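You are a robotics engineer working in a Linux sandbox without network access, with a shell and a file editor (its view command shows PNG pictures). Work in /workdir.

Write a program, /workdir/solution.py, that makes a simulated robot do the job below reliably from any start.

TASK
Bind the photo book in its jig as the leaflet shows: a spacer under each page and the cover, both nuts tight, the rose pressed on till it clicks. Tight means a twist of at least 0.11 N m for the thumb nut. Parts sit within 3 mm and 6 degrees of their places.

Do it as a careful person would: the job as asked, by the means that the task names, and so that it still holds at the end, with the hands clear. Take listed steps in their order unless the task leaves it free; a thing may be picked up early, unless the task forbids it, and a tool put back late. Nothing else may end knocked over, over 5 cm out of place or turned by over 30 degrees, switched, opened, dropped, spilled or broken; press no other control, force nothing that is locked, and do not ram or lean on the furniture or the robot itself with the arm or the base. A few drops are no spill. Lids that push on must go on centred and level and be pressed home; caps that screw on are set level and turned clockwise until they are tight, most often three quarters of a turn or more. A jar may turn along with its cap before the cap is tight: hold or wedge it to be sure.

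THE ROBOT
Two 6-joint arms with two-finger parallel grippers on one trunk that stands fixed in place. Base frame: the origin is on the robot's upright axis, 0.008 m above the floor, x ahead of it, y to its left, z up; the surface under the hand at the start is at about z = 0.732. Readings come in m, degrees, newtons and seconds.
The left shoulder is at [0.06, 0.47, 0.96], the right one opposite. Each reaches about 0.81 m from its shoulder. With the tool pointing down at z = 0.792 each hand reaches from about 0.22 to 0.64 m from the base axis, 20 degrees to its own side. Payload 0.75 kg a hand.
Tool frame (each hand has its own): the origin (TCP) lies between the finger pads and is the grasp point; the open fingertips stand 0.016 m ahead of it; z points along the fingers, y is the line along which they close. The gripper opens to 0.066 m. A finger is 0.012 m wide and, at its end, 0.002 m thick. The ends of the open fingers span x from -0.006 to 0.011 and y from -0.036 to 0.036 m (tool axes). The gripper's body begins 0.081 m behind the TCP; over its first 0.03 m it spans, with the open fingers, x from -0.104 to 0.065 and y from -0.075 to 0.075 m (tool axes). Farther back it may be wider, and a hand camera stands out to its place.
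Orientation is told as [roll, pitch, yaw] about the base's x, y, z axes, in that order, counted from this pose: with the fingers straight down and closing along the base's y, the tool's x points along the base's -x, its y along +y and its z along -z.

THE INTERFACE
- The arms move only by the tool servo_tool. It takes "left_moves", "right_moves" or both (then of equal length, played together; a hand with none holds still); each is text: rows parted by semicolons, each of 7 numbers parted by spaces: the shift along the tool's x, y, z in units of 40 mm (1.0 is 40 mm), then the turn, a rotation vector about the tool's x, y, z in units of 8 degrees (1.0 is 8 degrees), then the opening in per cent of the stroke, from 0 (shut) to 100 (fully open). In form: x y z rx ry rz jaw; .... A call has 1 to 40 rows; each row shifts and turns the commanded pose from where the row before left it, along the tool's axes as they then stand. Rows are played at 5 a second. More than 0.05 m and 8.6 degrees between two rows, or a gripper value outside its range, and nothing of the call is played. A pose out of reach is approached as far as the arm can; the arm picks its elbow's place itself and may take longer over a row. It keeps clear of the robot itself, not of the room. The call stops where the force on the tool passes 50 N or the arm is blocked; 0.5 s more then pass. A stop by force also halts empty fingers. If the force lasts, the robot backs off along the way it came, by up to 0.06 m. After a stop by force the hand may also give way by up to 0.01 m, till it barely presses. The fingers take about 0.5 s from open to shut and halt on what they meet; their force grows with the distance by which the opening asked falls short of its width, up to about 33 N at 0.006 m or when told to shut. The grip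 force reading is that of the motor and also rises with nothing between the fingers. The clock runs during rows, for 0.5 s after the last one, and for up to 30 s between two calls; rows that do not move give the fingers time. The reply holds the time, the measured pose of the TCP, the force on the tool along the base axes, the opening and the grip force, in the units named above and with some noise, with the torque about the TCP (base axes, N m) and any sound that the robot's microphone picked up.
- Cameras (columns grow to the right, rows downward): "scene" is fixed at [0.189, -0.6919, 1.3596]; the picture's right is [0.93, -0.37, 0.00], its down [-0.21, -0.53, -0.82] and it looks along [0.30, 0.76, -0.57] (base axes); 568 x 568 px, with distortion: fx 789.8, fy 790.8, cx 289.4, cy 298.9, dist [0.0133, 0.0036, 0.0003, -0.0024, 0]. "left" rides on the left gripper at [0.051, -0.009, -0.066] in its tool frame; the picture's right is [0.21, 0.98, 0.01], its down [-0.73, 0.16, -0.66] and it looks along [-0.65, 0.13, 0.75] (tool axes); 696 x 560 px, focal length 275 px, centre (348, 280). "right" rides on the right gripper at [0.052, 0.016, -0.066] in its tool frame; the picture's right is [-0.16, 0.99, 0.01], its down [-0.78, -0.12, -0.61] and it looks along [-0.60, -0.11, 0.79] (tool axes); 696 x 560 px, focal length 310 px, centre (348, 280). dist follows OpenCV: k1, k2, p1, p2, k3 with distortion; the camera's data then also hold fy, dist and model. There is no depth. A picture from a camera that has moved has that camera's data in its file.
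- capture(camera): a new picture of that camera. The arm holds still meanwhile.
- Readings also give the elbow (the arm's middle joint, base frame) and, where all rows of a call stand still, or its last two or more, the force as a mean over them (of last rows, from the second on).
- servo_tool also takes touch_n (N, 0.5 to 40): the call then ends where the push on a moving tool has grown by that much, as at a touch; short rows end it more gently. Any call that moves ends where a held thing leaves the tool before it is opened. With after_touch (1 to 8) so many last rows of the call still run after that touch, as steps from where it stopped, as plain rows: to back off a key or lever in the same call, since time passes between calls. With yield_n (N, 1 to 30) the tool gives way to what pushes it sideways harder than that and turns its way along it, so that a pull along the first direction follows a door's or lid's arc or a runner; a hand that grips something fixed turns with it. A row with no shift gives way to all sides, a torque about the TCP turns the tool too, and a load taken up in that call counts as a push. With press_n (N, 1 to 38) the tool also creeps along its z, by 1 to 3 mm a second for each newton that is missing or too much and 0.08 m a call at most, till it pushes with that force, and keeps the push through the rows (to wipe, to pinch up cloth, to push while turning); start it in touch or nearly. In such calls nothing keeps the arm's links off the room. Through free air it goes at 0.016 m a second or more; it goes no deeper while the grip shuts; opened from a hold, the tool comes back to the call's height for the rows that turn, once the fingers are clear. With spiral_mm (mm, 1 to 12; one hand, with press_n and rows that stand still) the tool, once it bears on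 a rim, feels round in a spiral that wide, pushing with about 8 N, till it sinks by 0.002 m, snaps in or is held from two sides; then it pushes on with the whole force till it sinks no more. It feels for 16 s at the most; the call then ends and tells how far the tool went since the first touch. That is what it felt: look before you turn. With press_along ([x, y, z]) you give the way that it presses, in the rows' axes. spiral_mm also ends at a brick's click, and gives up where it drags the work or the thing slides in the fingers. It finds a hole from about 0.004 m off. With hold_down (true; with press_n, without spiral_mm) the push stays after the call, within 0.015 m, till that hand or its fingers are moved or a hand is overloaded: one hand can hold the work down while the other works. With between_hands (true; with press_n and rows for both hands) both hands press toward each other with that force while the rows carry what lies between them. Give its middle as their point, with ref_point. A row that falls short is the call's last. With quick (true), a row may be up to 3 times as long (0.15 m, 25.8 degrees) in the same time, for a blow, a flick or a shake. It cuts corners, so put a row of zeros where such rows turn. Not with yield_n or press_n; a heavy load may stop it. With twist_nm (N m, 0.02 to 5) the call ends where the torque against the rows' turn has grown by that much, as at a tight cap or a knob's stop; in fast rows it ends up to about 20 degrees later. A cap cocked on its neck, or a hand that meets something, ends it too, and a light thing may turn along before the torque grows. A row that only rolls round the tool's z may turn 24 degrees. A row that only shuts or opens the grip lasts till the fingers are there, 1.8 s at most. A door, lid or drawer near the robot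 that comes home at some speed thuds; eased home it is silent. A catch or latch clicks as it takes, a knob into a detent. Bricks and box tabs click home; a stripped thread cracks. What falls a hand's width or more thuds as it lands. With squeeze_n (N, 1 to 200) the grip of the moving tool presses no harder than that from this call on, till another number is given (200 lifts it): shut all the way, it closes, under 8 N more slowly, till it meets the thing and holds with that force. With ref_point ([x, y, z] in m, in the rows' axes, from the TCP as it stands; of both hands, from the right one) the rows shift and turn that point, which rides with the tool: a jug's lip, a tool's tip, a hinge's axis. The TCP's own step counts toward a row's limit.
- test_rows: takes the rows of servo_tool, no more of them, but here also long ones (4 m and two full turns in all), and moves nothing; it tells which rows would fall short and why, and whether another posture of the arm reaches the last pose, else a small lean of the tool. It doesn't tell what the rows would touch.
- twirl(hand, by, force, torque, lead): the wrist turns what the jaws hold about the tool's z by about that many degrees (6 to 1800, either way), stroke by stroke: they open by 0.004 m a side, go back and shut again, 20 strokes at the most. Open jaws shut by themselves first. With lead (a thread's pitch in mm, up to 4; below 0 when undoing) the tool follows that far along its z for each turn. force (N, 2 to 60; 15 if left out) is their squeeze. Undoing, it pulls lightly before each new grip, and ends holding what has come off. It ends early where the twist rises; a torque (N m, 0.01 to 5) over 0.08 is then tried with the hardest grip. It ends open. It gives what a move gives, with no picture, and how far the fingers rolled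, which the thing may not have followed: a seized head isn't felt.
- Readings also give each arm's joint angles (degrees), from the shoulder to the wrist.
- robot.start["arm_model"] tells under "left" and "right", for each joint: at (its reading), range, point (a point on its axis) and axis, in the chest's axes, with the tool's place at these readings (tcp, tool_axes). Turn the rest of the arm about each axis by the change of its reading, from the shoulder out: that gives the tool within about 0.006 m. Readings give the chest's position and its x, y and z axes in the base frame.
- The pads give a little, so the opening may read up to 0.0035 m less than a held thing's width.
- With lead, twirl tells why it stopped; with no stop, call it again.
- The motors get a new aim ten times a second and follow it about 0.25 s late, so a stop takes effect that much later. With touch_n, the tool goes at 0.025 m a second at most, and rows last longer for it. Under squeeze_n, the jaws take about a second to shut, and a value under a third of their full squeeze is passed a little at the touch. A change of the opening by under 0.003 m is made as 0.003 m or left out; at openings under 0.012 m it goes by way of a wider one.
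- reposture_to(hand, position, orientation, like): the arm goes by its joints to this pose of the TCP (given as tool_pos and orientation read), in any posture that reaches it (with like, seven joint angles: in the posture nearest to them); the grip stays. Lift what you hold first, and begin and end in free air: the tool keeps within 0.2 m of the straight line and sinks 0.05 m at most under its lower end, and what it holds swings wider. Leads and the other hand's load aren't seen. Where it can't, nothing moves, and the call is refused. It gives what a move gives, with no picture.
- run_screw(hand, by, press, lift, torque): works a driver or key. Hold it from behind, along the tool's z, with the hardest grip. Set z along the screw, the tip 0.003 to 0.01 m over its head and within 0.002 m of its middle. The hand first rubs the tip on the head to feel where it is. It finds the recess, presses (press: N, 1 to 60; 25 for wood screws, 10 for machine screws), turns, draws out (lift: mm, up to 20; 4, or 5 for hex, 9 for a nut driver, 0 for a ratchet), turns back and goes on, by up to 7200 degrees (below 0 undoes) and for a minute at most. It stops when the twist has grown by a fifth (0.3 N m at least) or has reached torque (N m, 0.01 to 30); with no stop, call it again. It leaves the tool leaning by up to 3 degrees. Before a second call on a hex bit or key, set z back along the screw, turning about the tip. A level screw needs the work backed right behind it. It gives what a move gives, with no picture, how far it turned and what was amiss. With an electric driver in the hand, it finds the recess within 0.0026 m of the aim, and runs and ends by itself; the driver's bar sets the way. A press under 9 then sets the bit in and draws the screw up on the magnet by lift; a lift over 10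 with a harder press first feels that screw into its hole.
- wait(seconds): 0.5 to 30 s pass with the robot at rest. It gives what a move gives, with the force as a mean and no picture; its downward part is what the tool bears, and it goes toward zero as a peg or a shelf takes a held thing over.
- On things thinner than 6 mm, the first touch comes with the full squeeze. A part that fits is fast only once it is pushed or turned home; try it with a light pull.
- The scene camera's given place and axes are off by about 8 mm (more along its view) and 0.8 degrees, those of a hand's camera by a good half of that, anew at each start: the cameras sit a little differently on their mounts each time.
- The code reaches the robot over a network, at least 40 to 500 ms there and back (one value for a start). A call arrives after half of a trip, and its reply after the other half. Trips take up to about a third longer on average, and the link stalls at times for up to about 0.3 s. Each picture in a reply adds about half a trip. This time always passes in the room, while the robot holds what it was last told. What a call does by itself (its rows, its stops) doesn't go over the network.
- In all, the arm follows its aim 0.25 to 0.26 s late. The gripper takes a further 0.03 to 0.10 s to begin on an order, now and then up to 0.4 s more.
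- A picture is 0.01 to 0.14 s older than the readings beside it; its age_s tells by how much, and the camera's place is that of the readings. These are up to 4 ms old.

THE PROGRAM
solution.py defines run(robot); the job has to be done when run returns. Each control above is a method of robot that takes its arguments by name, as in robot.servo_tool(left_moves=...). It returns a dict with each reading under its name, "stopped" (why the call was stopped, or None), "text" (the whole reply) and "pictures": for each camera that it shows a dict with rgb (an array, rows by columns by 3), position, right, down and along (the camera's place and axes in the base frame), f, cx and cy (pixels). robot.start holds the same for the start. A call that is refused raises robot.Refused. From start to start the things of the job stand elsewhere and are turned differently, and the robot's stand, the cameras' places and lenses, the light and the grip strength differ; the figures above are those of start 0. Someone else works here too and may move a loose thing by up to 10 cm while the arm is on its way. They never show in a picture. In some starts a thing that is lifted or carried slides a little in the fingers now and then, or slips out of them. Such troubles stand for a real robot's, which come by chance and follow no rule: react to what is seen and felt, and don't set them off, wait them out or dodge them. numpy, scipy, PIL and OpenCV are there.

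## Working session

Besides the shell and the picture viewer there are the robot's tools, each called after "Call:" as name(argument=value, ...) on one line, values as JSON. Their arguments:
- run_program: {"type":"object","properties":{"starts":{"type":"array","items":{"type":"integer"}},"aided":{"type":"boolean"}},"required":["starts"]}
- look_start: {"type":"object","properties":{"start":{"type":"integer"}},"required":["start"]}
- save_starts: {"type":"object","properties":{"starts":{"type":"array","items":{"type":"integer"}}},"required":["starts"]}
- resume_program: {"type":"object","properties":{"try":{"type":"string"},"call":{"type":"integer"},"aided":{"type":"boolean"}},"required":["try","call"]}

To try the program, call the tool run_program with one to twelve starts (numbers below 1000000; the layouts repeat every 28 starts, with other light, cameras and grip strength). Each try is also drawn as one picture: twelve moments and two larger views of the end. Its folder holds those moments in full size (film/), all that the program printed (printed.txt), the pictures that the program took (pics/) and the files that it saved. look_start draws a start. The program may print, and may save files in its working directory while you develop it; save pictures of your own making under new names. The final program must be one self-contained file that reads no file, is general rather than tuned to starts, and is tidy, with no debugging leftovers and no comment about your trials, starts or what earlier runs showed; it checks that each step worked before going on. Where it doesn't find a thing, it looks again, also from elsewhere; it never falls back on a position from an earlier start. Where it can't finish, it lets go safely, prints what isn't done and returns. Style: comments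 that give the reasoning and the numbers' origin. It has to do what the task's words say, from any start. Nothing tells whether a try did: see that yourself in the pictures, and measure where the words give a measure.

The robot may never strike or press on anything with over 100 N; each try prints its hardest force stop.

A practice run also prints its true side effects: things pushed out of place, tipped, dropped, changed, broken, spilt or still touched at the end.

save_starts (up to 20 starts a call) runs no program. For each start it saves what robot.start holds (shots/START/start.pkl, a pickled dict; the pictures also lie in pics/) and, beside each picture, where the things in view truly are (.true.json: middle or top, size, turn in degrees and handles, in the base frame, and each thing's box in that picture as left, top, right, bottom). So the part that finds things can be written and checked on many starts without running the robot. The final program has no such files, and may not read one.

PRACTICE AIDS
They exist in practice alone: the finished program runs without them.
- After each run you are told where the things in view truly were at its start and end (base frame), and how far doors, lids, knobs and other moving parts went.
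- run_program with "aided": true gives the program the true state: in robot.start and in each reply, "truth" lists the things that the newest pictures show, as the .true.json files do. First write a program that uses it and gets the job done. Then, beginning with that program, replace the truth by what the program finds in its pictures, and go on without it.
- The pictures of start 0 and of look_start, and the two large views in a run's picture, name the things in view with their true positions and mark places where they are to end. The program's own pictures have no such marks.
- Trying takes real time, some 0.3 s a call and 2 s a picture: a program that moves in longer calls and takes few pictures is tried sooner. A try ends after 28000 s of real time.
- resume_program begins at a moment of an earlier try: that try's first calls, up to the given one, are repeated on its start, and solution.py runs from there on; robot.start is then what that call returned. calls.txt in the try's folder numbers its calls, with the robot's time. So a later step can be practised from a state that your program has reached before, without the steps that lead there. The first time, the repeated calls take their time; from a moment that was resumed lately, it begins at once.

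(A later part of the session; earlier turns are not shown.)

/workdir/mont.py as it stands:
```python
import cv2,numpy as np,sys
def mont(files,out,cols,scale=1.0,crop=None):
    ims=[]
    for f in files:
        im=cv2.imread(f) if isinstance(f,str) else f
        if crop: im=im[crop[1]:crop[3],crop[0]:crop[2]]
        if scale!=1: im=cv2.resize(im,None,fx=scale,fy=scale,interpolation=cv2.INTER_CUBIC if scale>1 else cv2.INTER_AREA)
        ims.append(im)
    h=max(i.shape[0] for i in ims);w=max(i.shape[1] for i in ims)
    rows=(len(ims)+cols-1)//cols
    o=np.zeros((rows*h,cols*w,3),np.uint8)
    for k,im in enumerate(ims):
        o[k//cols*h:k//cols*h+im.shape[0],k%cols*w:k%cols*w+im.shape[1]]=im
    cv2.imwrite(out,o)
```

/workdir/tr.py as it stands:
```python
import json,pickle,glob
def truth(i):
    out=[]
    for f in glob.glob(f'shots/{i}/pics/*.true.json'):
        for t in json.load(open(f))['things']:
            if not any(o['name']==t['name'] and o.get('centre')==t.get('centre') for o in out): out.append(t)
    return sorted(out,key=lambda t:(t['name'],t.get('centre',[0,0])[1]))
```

View /workdir/runs/003_start0/film.png

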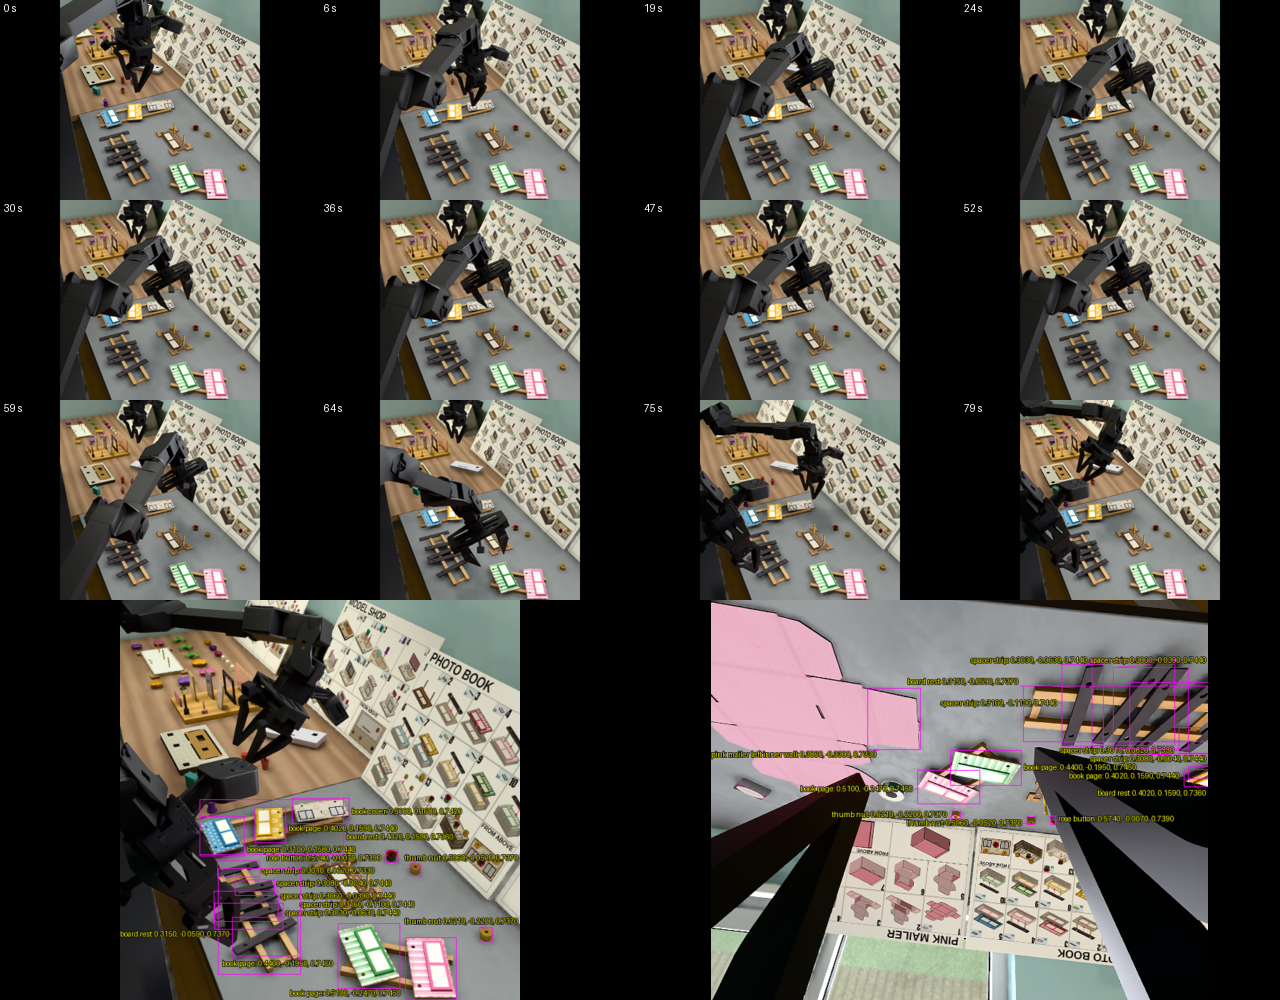

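```bash
cd /workdir; python3 -c "
import pickle
L=pickle.load(open('runs/003_start0/log.pkl','rb'))
import re
for i,l in enumerate(L):
    if l[0]=='go':
        o=l[-1]
        ex=[x for x in o['text'].split('\n') if not re.match('(t:|left_|right_|chest)',x)]
        if i<14 or i>46: print(i,o[l[1]+'_joint angles'],o[l[1]+'_opening'],o[l[1]+'_grip_force'],ex)
print(L[-1][-1]['truth'][:1], set(t['name'] for l in L for t in l[-1]['truth']))
"
python3 -c "
from mont import *
import glob
f=sorted(glob.glob('runs/003_start0/pics/0*.png'))[3:]
mont([f[i] for i in (0,1,3,8,9,10)],'v/a.png',3)"
```

```text
0 [52.8, 49.0, 0.0, 39.0, -0.1, 92.2, 52.6] 0.066 0.0 ["right joints allow a turn about the tool's z of: [120.0, -220.0]"]
2 [52.8, 49.2, 0.0, 38.6, -0.1, 92.3, 52.6] 0.066 0.1 ["right joints allow a turn about the tool's z of: [120.0, -220.0]"]
3 [52.8, 49.2, 0.0, 38.6, -0.1, 92.3, 52.6] 0.066 0.0 ["right joints allow a turn about the tool's z of: [120.0, -220.0]"]
4 [52.8, 49.2, 0.0, 38.6, -0.1, 92.3, 52.6] 0.066 0.1 ["right joints allow a turn about the tool's z of: [120.0, -220.0]"]
5 [49.7, 63.0, 0.0, 16.1, 7.1, 106.8, 51.6] 0.066 0.0 ['right hand out of reach, approached as far as the arm can: row 2 (row 2: the arm is stretched; short by 0.012 m and 6.0 degrees)', "right joints allow a turn about the tool's z of: [120.0, -220.0]"]
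7 [54.2, 48.2, 0.0, 51.6, -17.5, 69.6, 58.8] 0.066 0.1 ["right joints allow a turn about the tool's z of: [110.0, -230.0]"]
9 [51.8, 52.1, 0.0, 41.4, -16.8, 74.0, -35.2] 0.066 0.0 ["right joints allow a turn about the tool's z of: [210.0, -140.0]"]
11 [51.6, 52.6, 0.0, 40.2, -16.6, 74.6, -35.8] 0.066 0.2 ["right joints allow a turn about the tool's z of: [210.0, -140.0]"]
12 [51.5, 52.9, 0.0, 39.6, -16.5, 74.8, -36.1] 0.066 0.1 ["right joints allow a turn about the tool's z of: [210.0, -130.0]"]
13 [51.3, 53.7, 0.0, 38.1, -16.5, 75.5, -36.4] 0.066 0.0 ["right joints allow a turn about the tool's z of: [210.0, -130.0]"]
48 [47.7, 65.7, 0.0, 14.2, -15.1, 86.3, -43.0] 0.066 0.0 ['right hand out of reach, approached as far as the arm can: row 2 (row 2: joint 2 at its end (1 is at the shoulder); short by 0.005 m and 0.0 degrees)', "right joints allow a turn about the tool's z of: [210.0, -130.0]"]
50 [47.7, 64.8, 0.0, 15.7, -15.1, 85.5, -42.9] 0.0 25.0 ["right joints allow a turn about the tool's z of: [210.0, -130.0]"]
52 [48.9, 64.3, 0.0, 13.3, -15.2, 90.5, -43.2] 0.0161 0.0 ["right joints allow a turn about the tool's z of: [220.0, -130.0]"]
54 [47.3, 21.1, 0.0, 108.9, -24.0, 39.1, -21.6] 0.066 0.1 ["right joints allow a turn about the tool's z of: [190.0, -150.0]"]
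56 [67.8, 26.0, 0.0, 109.3, -30.4, 40.3, 74.1] 0.066 0.0 ["right joints allow a turn about the tool's z of: [100.0, -250.0]"]
58 [67.2, -14.5, 0.0, 131.8, -23.2, 56.2, 63.0] 0.066 0.0 ["right joints allow a turn about the tool's z of: [110.0, -230.0]"]
59 [33.6, 48.4, 0.0, 63.8, -0.2, 68.1, 25.4] 0.066 0.0 ["left joints allow a turn about the tool's z of: [200.0, -150.0]"]
61 [42.1, 67.0, 0.0, 15.8, -0.3, 96.6, 38.5] 0.066 0.0 ['left hand out of reach, approached as far as the arm can: row 5 (row 5: the arm is stretched; short by 0.027 m and 1.0 degrees)', "left joints allow a turn about the tool's z of: [210.0, -130.0]"]
63 [44.0, 52.2, 0.0, 35.0, 24.3, 119.0, 47.9] 0.066 0.0 ["left joints allow a turn about the tool's z of: [220.0, -120.0]"]
[{'name': 'spacer strip', 'centre': [0.301, 0.062, 0.733], 'size': [0.102, 0.015, 0.004], 'yaw': 2.0, 'tilt': 0, 'foot_top_z': [0.731, 0.735]}] {'chimney', 'rose button', 'book page', 'book back board', 'book cover', 'spacer strip', 'thumb nut', 'book leaflet', 'board rest', 'pink mailer left inner wall', 'rose pot'}
```

View /workdir/v/a.png

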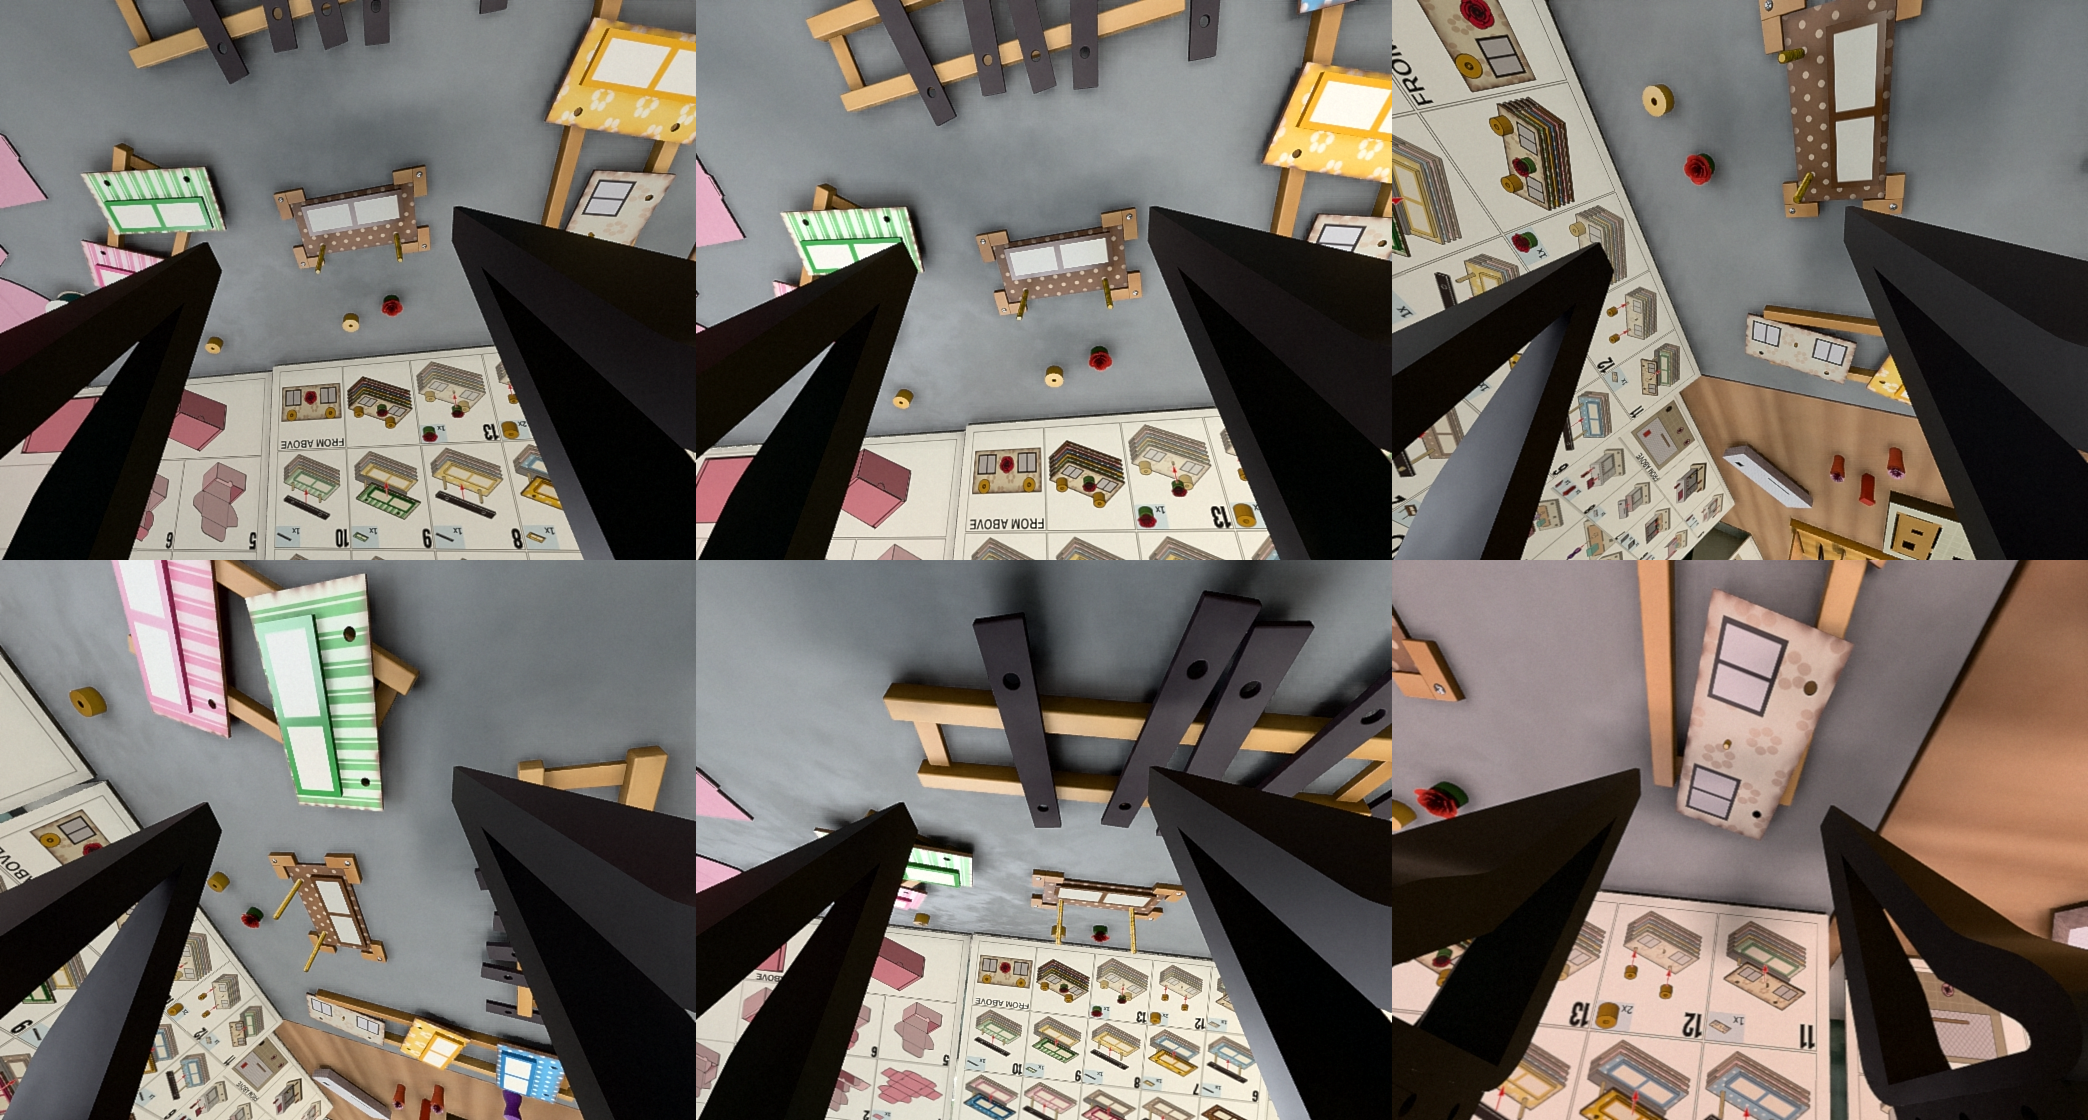

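```bash
cd /workdir; python3 -c "
import pickle
from tr import *
L=pickle.load(open('runs/003_start0/log.pkl','rb'))
seen=set()
for l in L:
    for t in l[-1]['truth']:
        k=(t['name'],str(t.get('centre')))
        if t['name'] in('book back board','book leaflet','board rest') and k not in seen: seen.add(k);print(t)
for i in range(18):
    print(i,[(t['name'],t['centre'],t['size'],t['yaw']) for t in truth(i) if t['name'] in('book back board','book leaflet') or 'jig' in t['name']])
"
python3 -c "
from mont import *
mont([f'shots/{i}/pics/000_scene.png' for i in range(12,18)],'v/c.png',3)"
```

```text
{'name': 'book back board', 'centre': [0.479, -0.033, 0.753], 'size': [0.102, 0.054, 0.044], 'yaw': -86.0, 'tilt': 0, 'foot_top_z': [0.732, 0.775]}
{'name': 'board rest', 'centre': [0.315, -0.059, 0.737], 'size': [0.05, 0.214, 0.01], 'yaw': 6.0, 'tilt': 0, 'foot_top_z': [0.731, 0.742]}
{'name': 'board rest', 'centre': [0.473, -0.224, 0.737], 'size': [0.065, 0.148, 0.011], 'yaw': -126.0, 'tilt': 0, 'foot_top_z': [0.731, 0.742]}
{'name': 'board rest', 'centre': [0.402, 0.159, 0.736], 'size': [0.076, 0.27, 0.009], 'yaw': -89.0, 'tilt': 0, 'foot_top_z': [0.732, 0.741]}
{'name': 'book leaflet', 'centre': [0.747, 0.057, 0.864], 'size': [0.42, 0.193, 0.265], 'yaw': -86.0, 'tilt': 0, 'foot_top_z': [0.731, 0.997]}
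0 []
1 []
2 []
3 [('book back board', [0.456, 0.013, 0.756], [0.11, 0.058, 0.047], -92.0)]
4 []
5 []
6 []
7 []
8 []
9 []
10 []
11 []
12 []
13 []
14 []
15 []
16 []
17 []
```

View /workdir/v/c.png

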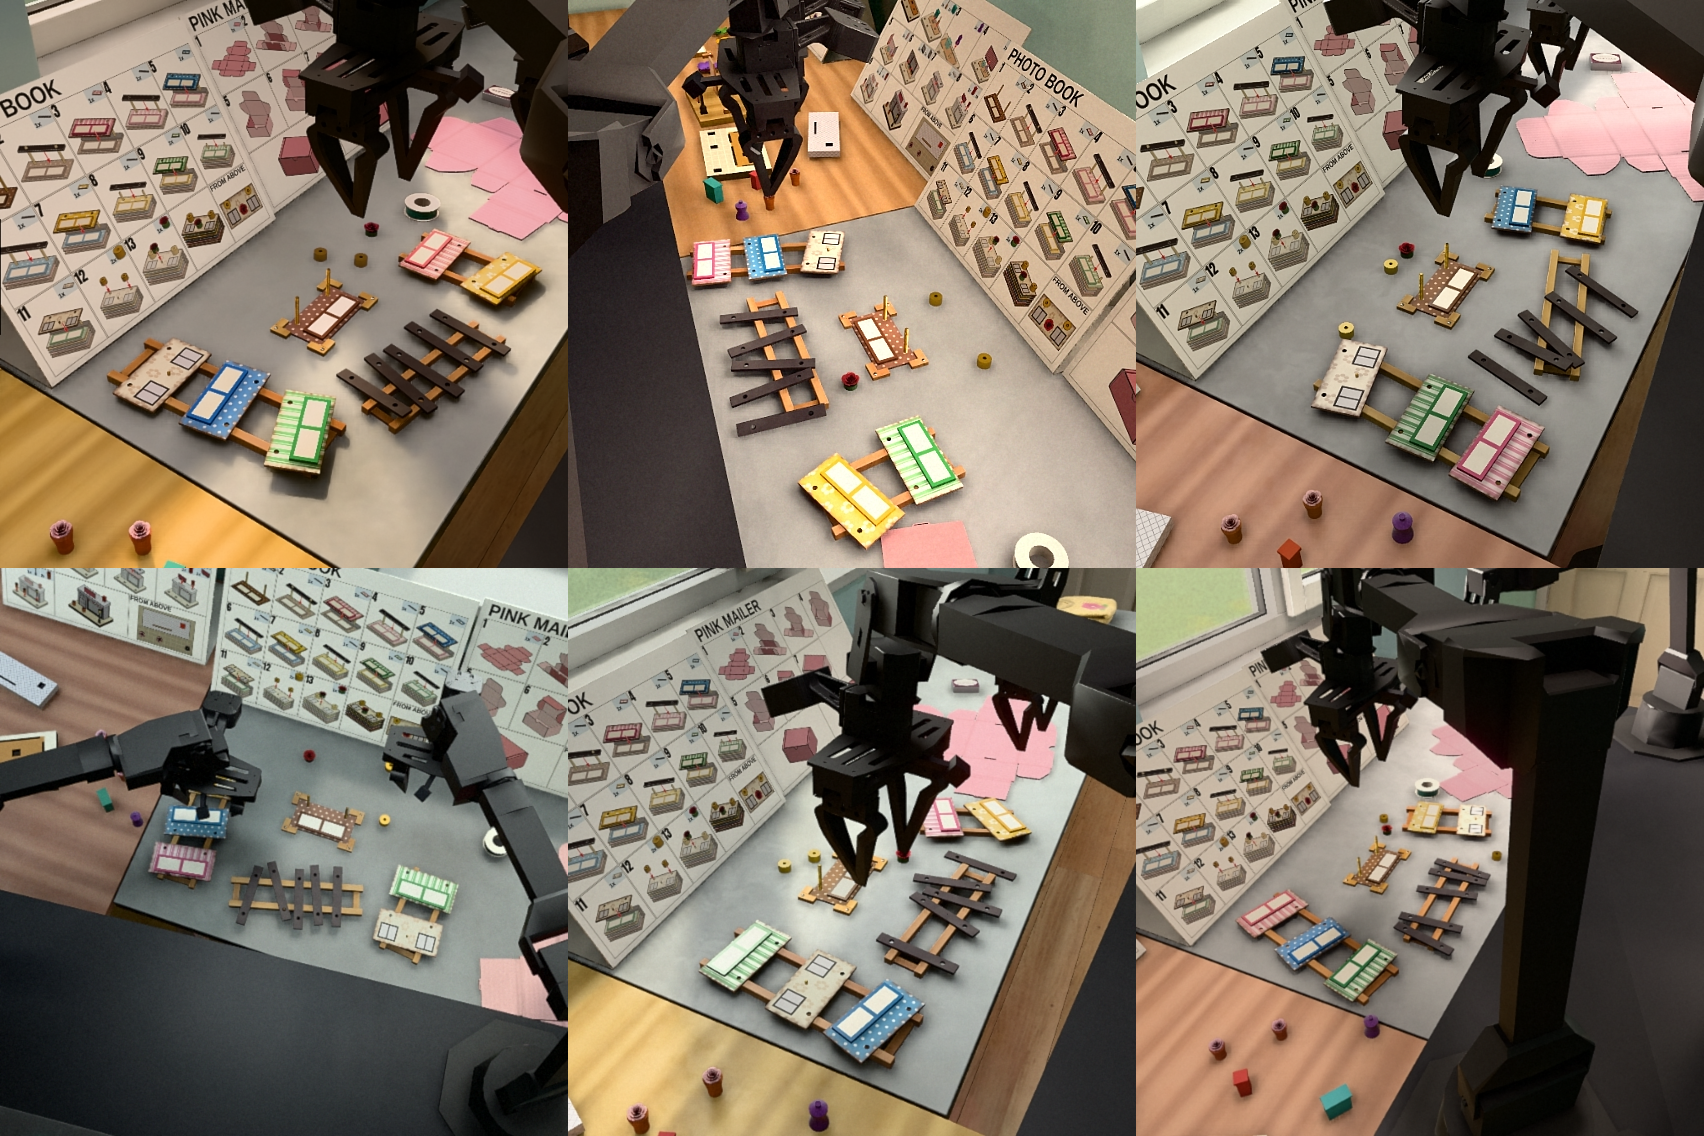

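```bash
cd /workdir; cat > jigpx.py <<'E'
JP=[(325,400),(245,305),(254,310),(366,317),(242,314),(272,238),(236,323),(280,340),(336,314),(222,290),(238,283),(310,329),(324,316),(314,338),(310,288),(322,254),(275,314),(241,298)]
E
python3 -c "
import pickle,numpy as np
from tr import *
from jigpx import JP
for i in range(18):
    s=pickle.load(open(f'shots/{i}/start.pkl','rb'));p=s['pictures']['scene']
    T=json.load(open(f'shots/{i}/pics/000_scene.true.json'))['things']
    z=min(t['foot_top_z'][0] for t in T if 'nut' in t['name'] or 'button' in t['name'])
    def bp(u,v,z):
        d=p['along']+p['right']*(u-p['cx'])/p['f']+p['down']*(v-p['cy'])/p['fy'];return p['position']+d*(z-p['position'][2])/d[2]
    off=np.median([np.array(t['centre'])-bp((t['box'][0]+t['box'][2])/2,(t['box'][1]+t['box'][3])/2,t['centre'][2]) for t in T if 'box' in t and ('nut' in t['name'] or 'spacer' in t['name'])],0)
    j=bp(*JP[i],z+.004)+off
    print(i,np.round(j,3),'off',np.round(off[:2]*1000),'dL %.3f dR %.3f'%(np.hypot(j[0]-.06,j[1]-.47),np.hypot(j[0]-.06,j[1]+.47)),'posts L: %.3f %.3f R: %.3f %.3f'%tuple(np.hypot(j[0]+.02-.06,j[1]+dy-sy) for sy in (.47,-.47) for dy in (.035,-.035)), 'cam',np.round(p['position'],2))
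    from scipy.spatial.transform import Rotation as Rot
    for h in ('left','right'):
        R=Rot.from_euler('xyz',s[h+'_orientation'],degrees=True).as_matrix()@np.diag([-1,1,-1]);c=s['pictures'][h]
        print('      ',h,np.round(R.T@(c['position']-s[h+'_tool_pos'])*1000,1),np.round(R.T@c['along'],2),np.round(R.T@c['right'],2),end='')
    print()
"
```

```text
0 [ 0.48  -0.038  0.735] off [ 0. 27.] dL 0.659 dR 0.603 posts L: 0.646 0.699 R: 0.642 0.593 cam [ 0.19 -0.69  1.36]
       left [ 50.8  -7.7 -66. ] [-0.65  0.13  0.75] [0.21 0.98 0.01]       right [ 52.3  16.7 -66.6] [-0.6  -0.11  0.8 ] [-0.16  0.99  0.01]
1 [0.485 0.033 0.749] off [-15.   9.] dL 0.610 dR 0.658 posts L: 0.600 0.649 R: 0.698 0.646 cam [0.03 0.87 1.67]
       left [ 52.3 -10.2 -69.9] [-0.5   0.19  0.84] [ 0.29  0.96 -0.04]       right [ 55.9  19.5 -71.7] [-0.64 -0.1   0.76] [-0.15  0.99  0.01]
2 [0.501 0.034 0.753] off [7. 7.] dL 0.620 dR 0.670 posts L: 0.611 0.659 R: 0.710 0.658 cam [0.17 0.71 1.36]
       left [ 53.1  -7.9 -70.2] [-0.58  0.1   0.81] [0.25 0.97 0.06]       right [ 50.4  15.8 -70.6] [-0.59 -0.21  0.78] [-0.36  0.93 -0.02]
3 [0.45  0.022 0.737] off [ -7. -15.] dL 0.594 dR 0.628 posts L: 0.582 0.634 R: 0.668 0.614 cam [-0.14 -0.47  1.86]
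       left [ 49.3 -12.3 -70.6] [-0.64  0.12  0.76] [ 0.16  0.99 -0.02]       right [ 46.9   8.8 -66.8] [-0.55 -0.13  0.82] [-0.2   0.98  0.02]
4 [ 0.43  -0.036  0.737] off [-5.  4.] dL 0.627 dR 0.570 posts L: 0.611 0.667 R: 0.610 0.558 cam [0.03 0.88 1.57]
       left [ 49.6 -10.9 -65.8] [-0.57  0.13  0.81] [0.22 0.97 0.  ]       right [ 53.9  19.  -67.8] [-0.55 -0.16  0.82] [-0.3   0.95 -0.01]
5 [0.471 0.026 0.744] off [13.  0.] dL 0.605 dR 0.644 posts L: 0.594 0.644 R: 0.684 0.631 cam [-0.01  0.27  2.  ]
       left [ 45.7 -11.  -66.1] [-0.6   0.12  0.79] [0.26 0.96 0.06]       right [ 55.6   8.6 -68. ] [-0.56 -0.08  0.83] [-0.18  0.98 -0.02]
6 [0.505 0.    0.748] off [ 1. 30.] dL 0.647 dR 0.647 posts L: 0.637 0.686 R: 0.687 0.637 cam [0.2  1.02 1.51]
       left [ 45.9 -10.3 -61.4] [-0.52  0.08  0.85] [0.19 0.98 0.03]       right [ 54.8   9.8 -70.5] [-0.56 -0.2   0.8 ] [-0.2   0.97  0.1 ]
7 [0.482 0.077 0.749] off [-2. -6.] dL 0.577 dR 0.691 posts L: 0.569 0.615 R: 0.731 0.677 cam [0.14 0.73 1.37]
       left [ 50.  -14.9 -68.4] [-0.61  0.14  0.78] [0.26 0.97 0.02]       right [ 53.4   7.7 -71.7] [-0.54 -0.1   0.83] [-0.23  0.97 -0.03]
8 [0.528 0.009 0.742] off [ -8. -11.] dL 0.657 dR 0.669 posts L: 0.648 0.696 R: 0.708 0.659 cam [ 0.22 -0.67  1.42]
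       left [ 52.4  -6.5 -67.4] [-0.61  0.15  0.78] [0.26 0.96 0.03]       right [ 54.2  18.8 -68.7] [-0.58 -0.09  0.81] [-0.3   0.95 -0.11]
9 [ 0.487 -0.041  0.748] off [-17.   8.] dL 0.666 dR 0.605 posts L: 0.653 0.706 R: 0.644 0.596 cam [-0.19  0.47  1.8 ]
       left [ 54.9 -10.  -66.8] [-0.59  0.1   0.8 ] [0.23 0.97 0.05]       right [ 47.5  15.7 -69. ] [-0.59 -0.13  0.79] [-0.29  0.95 -0.06]
10 [ 0.514 -0.12   0.734] off [-10.  -2.] dL 0.744 dR 0.573 posts L: 0.729 0.784 R: 0.611 0.569 cam [0.33 0.52 1.45]
       left [ 50.7 -11.8 -65.5] [-0.62  0.22  0.75] [ 0.32  0.95 -0.01]       right [ 52.   16.9 -69.6] [-0.61 -0.14  0.78] [-0.16  0.99  0.05]
11 [ 0.502 -0.155  0.745] off [-4. -6.] dL 0.766 dR 0.543 posts L: 0.750 0.806 R: 0.580 0.540 cam [0.37 0.53 1.38]
       left [ 44.2 -17.5 -64. ] [-0.58  0.14  0.8 ] [0.31 0.95 0.06]       right [ 47.1  14.6 -69.2] [-0.53 -0.17  0.83] [-0.22  0.97  0.05]
12 [0.51  0.052 0.751] off [ -7. -13.] dL 0.614 dR 0.689 posts L: 0.606 0.653 R: 0.729 0.677 cam [0.1  0.67 1.37]
       left [ 56.5 -13.8 -69.2] [-0.56  0.17  0.81] [0.29 0.96 0.  ]       right [ 49.7  18.  -71. ] [-0.54 -0.12  0.84] [-0.31  0.95 -0.07]
13 [ 0.413 -0.047  0.743] off [ 7. 15.] dL 0.625 dR 0.551 posts L: 0.609 0.666 R: 0.591 0.538 cam [ 0.17 -0.7   1.4 ]
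       left [ 45.3 -12.8 -68. ] [-0.62  0.18  0.77] [ 0.21  0.98 -0.06]       right [ 58.3  12.1 -71.6] [-0.57 -0.14  0.81] [-0.17  0.98  0.05]
14 [0.452 0.005 0.742] off [1. 2.] dL 0.608 dR 0.616 posts L: 0.595 0.648 R: 0.656 0.603 cam [0.19 0.68 1.4 ]
       left [ 46.3 -13.8 -68.5] [-0.57  0.17  0.8 ] [ 0.27  0.96 -0.01]       right [ 49.7  14.1 -66.9] [-0.62 -0.12  0.77] [-0.29  0.95 -0.09]
15 [ 0.454 -0.105  0.736] off [  6. -26.] dL 0.697 dR 0.538 posts L: 0.680 0.737 R: 0.576 0.530 cam [-0.11 -0.18  2.  ]
       left [ 50.6 -19.1 -68.5] [-0.64  0.15  0.75] [ 0.19  0.98 -0.03]       right [ 46.6  11.9 -67.6] [-0.61 -0.23  0.75] [-0.31  0.95  0.04]
16 [0.53  0.023 0.743] off [-13.  11.] dL 0.648 dR 0.681 posts L: 0.640 0.687 R: 0.720 0.671 cam [0.15 0.65 1.35]
       left [ 51.5  -9.1 -66.6] [-0.52  0.19  0.84] [ 0.33  0.94 -0.01]       right [ 53.9  15.8 -70.9] [-0.59 -0.15  0.79] [-0.3   0.95 -0.04]
17 [0.445 0.076 0.738] off [-17.   6.] dL 0.551 dR 0.668 posts L: 0.542 0.590 R: 0.708 0.652 cam [0.04 0.7  1.36]
       left [ 55.9 -14.3 -68.1] [-0.5   0.15  0.85] [ 0.25  0.97 -0.03]       right [ 54.2  19.3 -67.8] [-0.63 -0.15  0.77] [-0.23  0.97 -0.  ]
```

```bash
cd /workdir; cat > kin.py <<'E'
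import numpy as np, pickle, time
from scipy.spatial.transform import Rotation as Rot
R0=np.diag([-1.,1,-1])
def ori(r): return Rot.from_euler('xyz',r,degrees=True).as_matrix()@R0
def rx(a): c,s=np.cos(a),np.sin(a);return np.array([[1,0,0],[0,c,-s],[0,s,c]])
def ry(a): c,s=np.cos(a),np.sin(a);return np.array([[c,0,s],[0,1,0],[-s,0,c]])
def rz(a): c,s=np.cos(a),np.sin(a);return np.array([[c,-s,0],[s,c,0],[0,0,1]])
UP=np.hypot(.3,.06);KINK=np.arctan2(.06,.3);FORE=.3;HAND=.1997
FL=np.array([[0,0,1.],[0,1,0],[-1,0,0]])
SG={'right':np.array([1,1,1,1,1,1.]),'left':np.array([-1,1,1,-1,1,-1.])}
def sh(side): return np.array([.0601,.47 if side=='left' else -.47,.96])
def fk(side,q):
    A=rz(q[0]);B=A@ry(q[1]+KINK);e=sh(side)+B[:,2]*UP
    C=A@ry(q[1]+q[2]-np.pi/2);w=e+C[:,0]*FORE
    R=C@rx(q[3])@ry(q[4])@rx(q[5])@FL
    return w+R[:,2]*HAND,R
def ik(side,p,R):
    w=p-R[:,2]*HAND-sh(side);q0=np.arctan2(w[1],w[0]);r=np.hypot(w[0],w[1]);d=np.hypot(r,w[2])
    c=(d*d-UP**2-FORE**2)/(2*UP*FORE)
    if abs(c)>1: return None
    b=np.arccos(c);q1=np.arctan2(r,w[2])-np.arctan2(FORE*np.sin(b),UP+FORE*np.cos(b))-KINK;q2=b+KINK
    M=(rz(q0)@ry(q1+q2-np.pi/2)).T@R@FL.T
    return np.array([q0,q1,q2,np.arctan2(M[1,0],-M[2,0]),np.arccos(M[0,0]),np.arctan2(M[0,1],M[0,2])])
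def qread(o,side): return np.radians(np.array(o[side+'_joint angles'])[[0,1,3,4,5,6]])*SG[side]
LOG=[]
class Arm:
    def __init__(s,robot,side):
        s.r=robot;s.side=side;s.take(robot.start);s.cp=s.p.copy();s.cR=s.R.copy();s.jaw=100
        s.cq=ik(side,s.cp,s.cR)
    def take(s,o):
        s.o=o;s.p=np.array(o[s.side+'_tool_pos']);s.R=ori(o[s.side+'_orientation']);s.q=qread(o,s.side)
    def path(s,poses,**kw):
        rows=[]
        for p,R in poses:
            rows.append(' '.join('%.5f'%x for x in [*(s.cR.T@(p-s.cp)/.04),*(np.degrees(Rot.from_matrix(s.cR.T@R).as_rotvec())/8),s.jaw]));s.cp=p;s.cR=R
        o=s.r.servo_tool(**{s.side+'_moves':';'.join(rows)},**kw);s.take(o);s.cq=ik(s.side,s.cp,s.cR)
        LOG.append(('go',s.side,s.cp,s.cR,o))
        if 'reach' in o['text'] or o['stopped']: print(len(LOG),o['stopped'],[l for l in o['text'].split('\n') if 'reach' in l])
        return o
    def go(s,p,R,step=0.03,extra=0,**kw):
        p=np.array(p,float);assert ik(s.side,p,R) is not None
        rv=Rot.from_matrix(s.cR.T@R).as_rotvec()
        n=int(max(1,np.ceil(np.linalg.norm(p-s.cp)/step),np.ceil(np.degrees(np.linalg.norm(rv))/8)))
        return s.path([(s.cp+(p-s.cp)*k/n,s.cR@Rot.from_rotvec(rv*k/n).as_matrix()) for k in range(1,n+1)]+[(p,R)]*extra,**kw)
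    def goq(s,q,**kw): return s.go(*fk(s.side,q),**kw)
    def cap(s):
        o=s.r.capture(camera=s.side);LOG.append(('cap',s.side,s.o,o));return o
E
python3 -c "
from kin import *
for i in range(4):
  s=pickle.load(open(f'shots/{i}/start.pkl','rb'))
  for h in ('left','right'):
    m=s['arm_model'][h];q=np.radians(np.array(m['at'])[[0,1,3,4,5,6]])*SG[h]
    p,R=fk(h,q);P=np.array(m['point'])
    print(np.round(1000*(p-s[h+'_tool_pos']),1),np.abs(R-np.array(m['tool_axes']).T).max().round(4),np.degrees(ik(h,p,R)-q).round(3),np.linalg.norm(P[3]-P[1]).round(4),np.linalg.norm(P[5]-P[3]).round(4),np.linalg.norm(P[5]-m['tcp']).round(4))
L=pickle.load(open('runs/003_start0/log.pkl','rb'))
for l in L[::6]:
  if l[0]=='go':
    o=l[-1];h=l[1];p,R=fk(h,qread(o,h));print(np.round(1000*(p-o[h+'_tool_pos']),1))
"
```

```text
[ 0.5 -0.1 -0.2] 0.001 [0. 0. 0. 0. 0. 0.] 0.3059 0.3 0.1997
[ 0.3  0.4 -0.1] 0.0009 [-0. -0.  0. -0. -0. -0.] 0.3058 0.3 0.1997
[ 0.2 -0.5 -0. ] 0.0009 [ 0. -0.  0.  0. -0.  0.] 0.3059 0.3 0.1998
[0.1 0.1 0. ] 0.0008 [-0.  0. -0. -0.  0.  0.] 0.3059 0.2999 0.1997
[ 0.2 -0.3 -0.1] 0.0008 [ 0.  0. -0.  0.  0.  0.] 0.3059 0.3 0.1997
[ 0.3  0.3 -0.3] 0.0009 [-0.  0. -0.  0. -0.  0.] 0.3059 0.3 0.1997
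[ 0.4 -0.2  0.1] 0.0008 [ 0.  0.  0.  0.  0. -0.] 0.3058 0.3 0.1997
[ 0.3  0.2 -0.2] 0.0008 [-0. -0. -0. -0.  0.  0.] 0.3058 0.2999 0.1997
[-0.3  0.3 -0.1]
[-0.1  0.8 -0.2]
[ 0.5 -0.  -0.7]
[ 0.   0.4 -0.7]
[ 0.4  0.2 -0.1]
[-0.1  0.2  0.1]
[ 0.3 -0.1 -0.6]
[ 0.4 -0.1  0.3]
[ 0.2 -0.1 -0.5]
```

```bash
cd /workdir; (cat kin.py; cat <<'E'
def tilt(yaw,t): return ori([0,0,yaw])@ry(np.radians(t))
def run(robot):
    b=Arm(robot,'left');b.go([0.35,0.4,1.0],ori([0,0,0]))
    a=Arm(robot,'right')
    a.go([0.36,-0.1,0.90],ori([0,0,0]));a.cap()
    a.go([0.47,-0.04,0.83],tilt(-86,25));a.cap()
    q0=a.cq.copy();print(np.degrees(q0))
    for j,st in enumerate([.15,.25,.4,.4,.4,.5]):
        for k in [1,2,3,4,5,4,3,2,1,0,-1,-2,-3,-4,-5,-4,-3,-2,-1,0]:
            q=q0.copy();q[j]+=np.radians(st*k);a.goq(q)
            if k in(5,0,-5): a.cap()
    for p,y,t in [([.40,-.2,.85],0,0),([.40,-.2,.85],45,0),([.40,-.2,.85],90,0),([.40,-.2,.85],90,25),([.44,-.2,.83],135,10),([.32,-.1,.85],0,0),([.32,-.1,.85],0,25),([.32,-.05,.85],0,-20),([.33,-.05,.85],180,20),([.33,-.05,.85],90,0),([.33,-.05,.85],-60,20),([.45,-.1,.85],-135,25),([.55,-.1,.82],-135,35),([.5,-.2,.9],0,0),([.5,-.25,.9],90,0),([.3,-.3,.9],45,0),([.3,-.2,1.0],30,0)]:
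        a.go(p,tilt(y,t));a.cap()
    pickle.dump(LOG,open('log.pkl','wb'))
E
) > solution.py; python3 -c "
from solution import *
for p,y,t in [([0.47,-0.04,0.83],-86,25),([.40,-.2,.85],0,0),([.40,-.2,.85],45,0),([.40,-.2,.85],90,0),([.40,-.2,.85],90,25),([.44,-.2,.83],135,10),([.32,-.1,.85],0,0),([.32,-.1,.85],0,25),([.32,-.05,.85],0,-20),([.33,-.05,.85],180,20),([.33,-.05,.85],90,0),([.33,-.05,.85],-60,20),([.45,-.1,.85],-135,25),([.55,-.1,.82],-135,35),([.5,-.2,.9],0,0),([.5,-.25,.9],90,0),([.3,-.3,.9],45,0),([.3,-.2,1.0],30,0)]:
    q=ik('right',np.array(p),tilt(y,t));print(p,y,t,None if q is None else np.degrees(q).round(),tilt(y,t)[:,2].round(2))
"
```

```text
[0.47, -0.04, 0.83] -86 25 [ 40.  47.  64.  24.  56. 114.] [-0.03  0.42 -0.91]
[0.4, -0.2, 0.85] 0 0 [38. 25. 97.  0. 58. 38.] [ 0.  0. -1.]
[0.4, -0.2, 0.85] 45 0 [38. 25. 97.  0. 58. -7.] [ 0.  0. -1.]
[0.4, -0.2, 0.85] 90 0 [ 38.  25.  97.   0.  58. -52.] [ 0.  0. -1.]
[0.4, -0.2, 0.85] 90 25 [ 46.  36.  81. -17.  82. -38.] [-0.   -0.42 -0.91]
[0.44, -0.2, 0.83] 135 10 [ 40.  31.  91. -12.  58. -89.] [ 0.12 -0.12 -0.98]
[0.32, -0.1, 0.85] 0 0 [55. 27. 92.  0. 60. 55.] [ 0.  0. -1.]
[0.32, -0.1, 0.85] 0 25 [47. 38. 77. 18. 83. 42.] [-0.42  0.   -0.91]
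[0.32, -0.05, 0.85] 0 -20 [ 65.  30.  90. -23.  53.  78.] [ 0.34  0.   -0.94]
[0.33, -0.05, 0.85] 180 20 [  64.   31.   89.  -23.   53. -103.] [ 0.34 -0.   -0.94]
[0.33, -0.05, 0.85] 90 0 [ 57.  36.  78.   0.  67. -33.] [ 0.  0. -1.]
[0.33, -0.05, 0.85] -60 20 [50. 32. 87. 23. 56. 98.] [-0.17  0.3  -0.94]
[0.45, -0.1, 0.85] -135 25 [ 43.  29.  93.   1.  33. 177.] [ 0.3   0.3  -0.91]
[0.55, -0.1, 0.82] -135 35 [ 35.  42.  80.  14.  24. 159.] [ 0.41  0.41 -0.82]
[0.5, -0.2, 0.9] 0 0 [32. 36. 67.  0. 77. 32.] [ 0.  0. -1.]
[0.5, -0.25, 0.9] 90 0 [ 27.  31.  76.   0.  73. -63.] [ 0.  0. -1.]
[0.3, -0.3, 0.9] 45 0 [ 35.  -3. 126.   0.  57. -10.] [ 0.  0. -1.]
[0.3, -0.2, 1.0] 30 0 [ 48.   1. 100.   0.  79.  18.] [ 0.  0. -1.]
```

```bash
cd /workdir; sed -i 's/,180,20)/,165,20)/; s/,-135,25)/,-120,25)/' solution.py
```

```text
(no output)
```

Call:
run_program(starts=[0], aided=true)

```text
start 0: the program ran to its end; ended at 218 s after 183 calls; force stops 0; side effects: none; picture: runs/004_start0/film.png
truly, at the start (base frame, m): spacer strip middle [0.301, 0.062, 0.733], turned 2.0 degrees; book page middle [0.51, -0.247, 0.745], turned 68.0 degrees; spacer strip middle [0.308, -0.004, 0.744], turned -2.0 degrees; book page middle [0.31, 0.158, 0.744], turned 93.0 degrees; spacer strip middle [0.306, -0.039, 0.744], turned 10.0 degrees; book page middle [0.402, 0.159, 0.744], turned -105.0 degrees; spacer strip middle [0.303, -0.063, 0.744], turned 1.0 degrees; book page middle [0.44, -0.195, 0.745], turned 86.0 degrees; spacer strip middle [0.316, -0.11, 0.744], turned 16.0 degrees; book cover middle [0.508, 0.168, 0.742], turned -8.0 degrees; thumb nut middle [0.596, -0.052, 0.737], turned -133.0 degrees; thumb nut middle [0.621, -0.22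, 0.737], turned -175.0 degrees; rose button middle [0.574, -0.007, 0.739], turned -81.0 degrees; rose pot middle [0.457, 0.376, 0.746], turned -96.0 degrees; rose pot middle [0.398, 0.32, 0.746], turned -50.0 degrees; chimney middle [0.419, 0.402, 0.748], turned -111.0 degrees
truly, at the end (base frame, m): spacer strip middle [0.301, 0.062, 0.733], turned 2.0 degrees; book page middle [0.51, -0.247, 0.745], turned 68.0 degrees; spacer strip middle [0.308, -0.004, 0.744], turned -2.0 degrees; book page middle [0.31, 0.158, 0.744], turned 93.0 degrees; spacer strip middle [0.306, -0.039, 0.744], turned 10.0 degrees; book page middle [0.402, 0.159, 0.744], turned -105.0 degrees; spacer strip middle [0.303, -0.063, 0.744], turned 1.0 degrees; book page middle [0.44, -0.195, 0.745], turned 86.0 degrees; spacer strip middle [0.316, -0.11, 0.744], turned 16.0 degrees; book cover middle [0.508, 0.168, 0.742], turned -8.0 degrees; thumb nut middle [0.596, -0.052, 0.737], turned -133.0 degrees; thumb nut middle [0.621, -0.22, 0.737], turned -175.0 degrees; rose button middle [0.574, -0.007, 0.739], turned -81.0 degrees; chimney middle [0.419, 0.402, 0.748], turned -111.0 degrees; shop counter middle [0.295, 0.355, 0.747], turned -59.0 degrees; rose pot middle [0.398, 0.32, 0.746], turned -50.0 degrees
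truly, parts that move: pink mailer left inner wall turns from 90 (shut) to 0 (open) degrees: -0 at the start, -0 to -0 on the way, -0 at the end; pink mailer left wall top turns from 90 (shut) to 0 (open) degrees: -0 at the start, -0 to -0 on the way, -0 at the end; pink mailer left front ear turns from 90 (shut) to 0 (open) degrees: -0 at the start, -0 to -0 on the way, -0 at the end
[ 39.75017371  47.27560363  63.92176971  24.41139718  56.08835256
 114.25147285]
```

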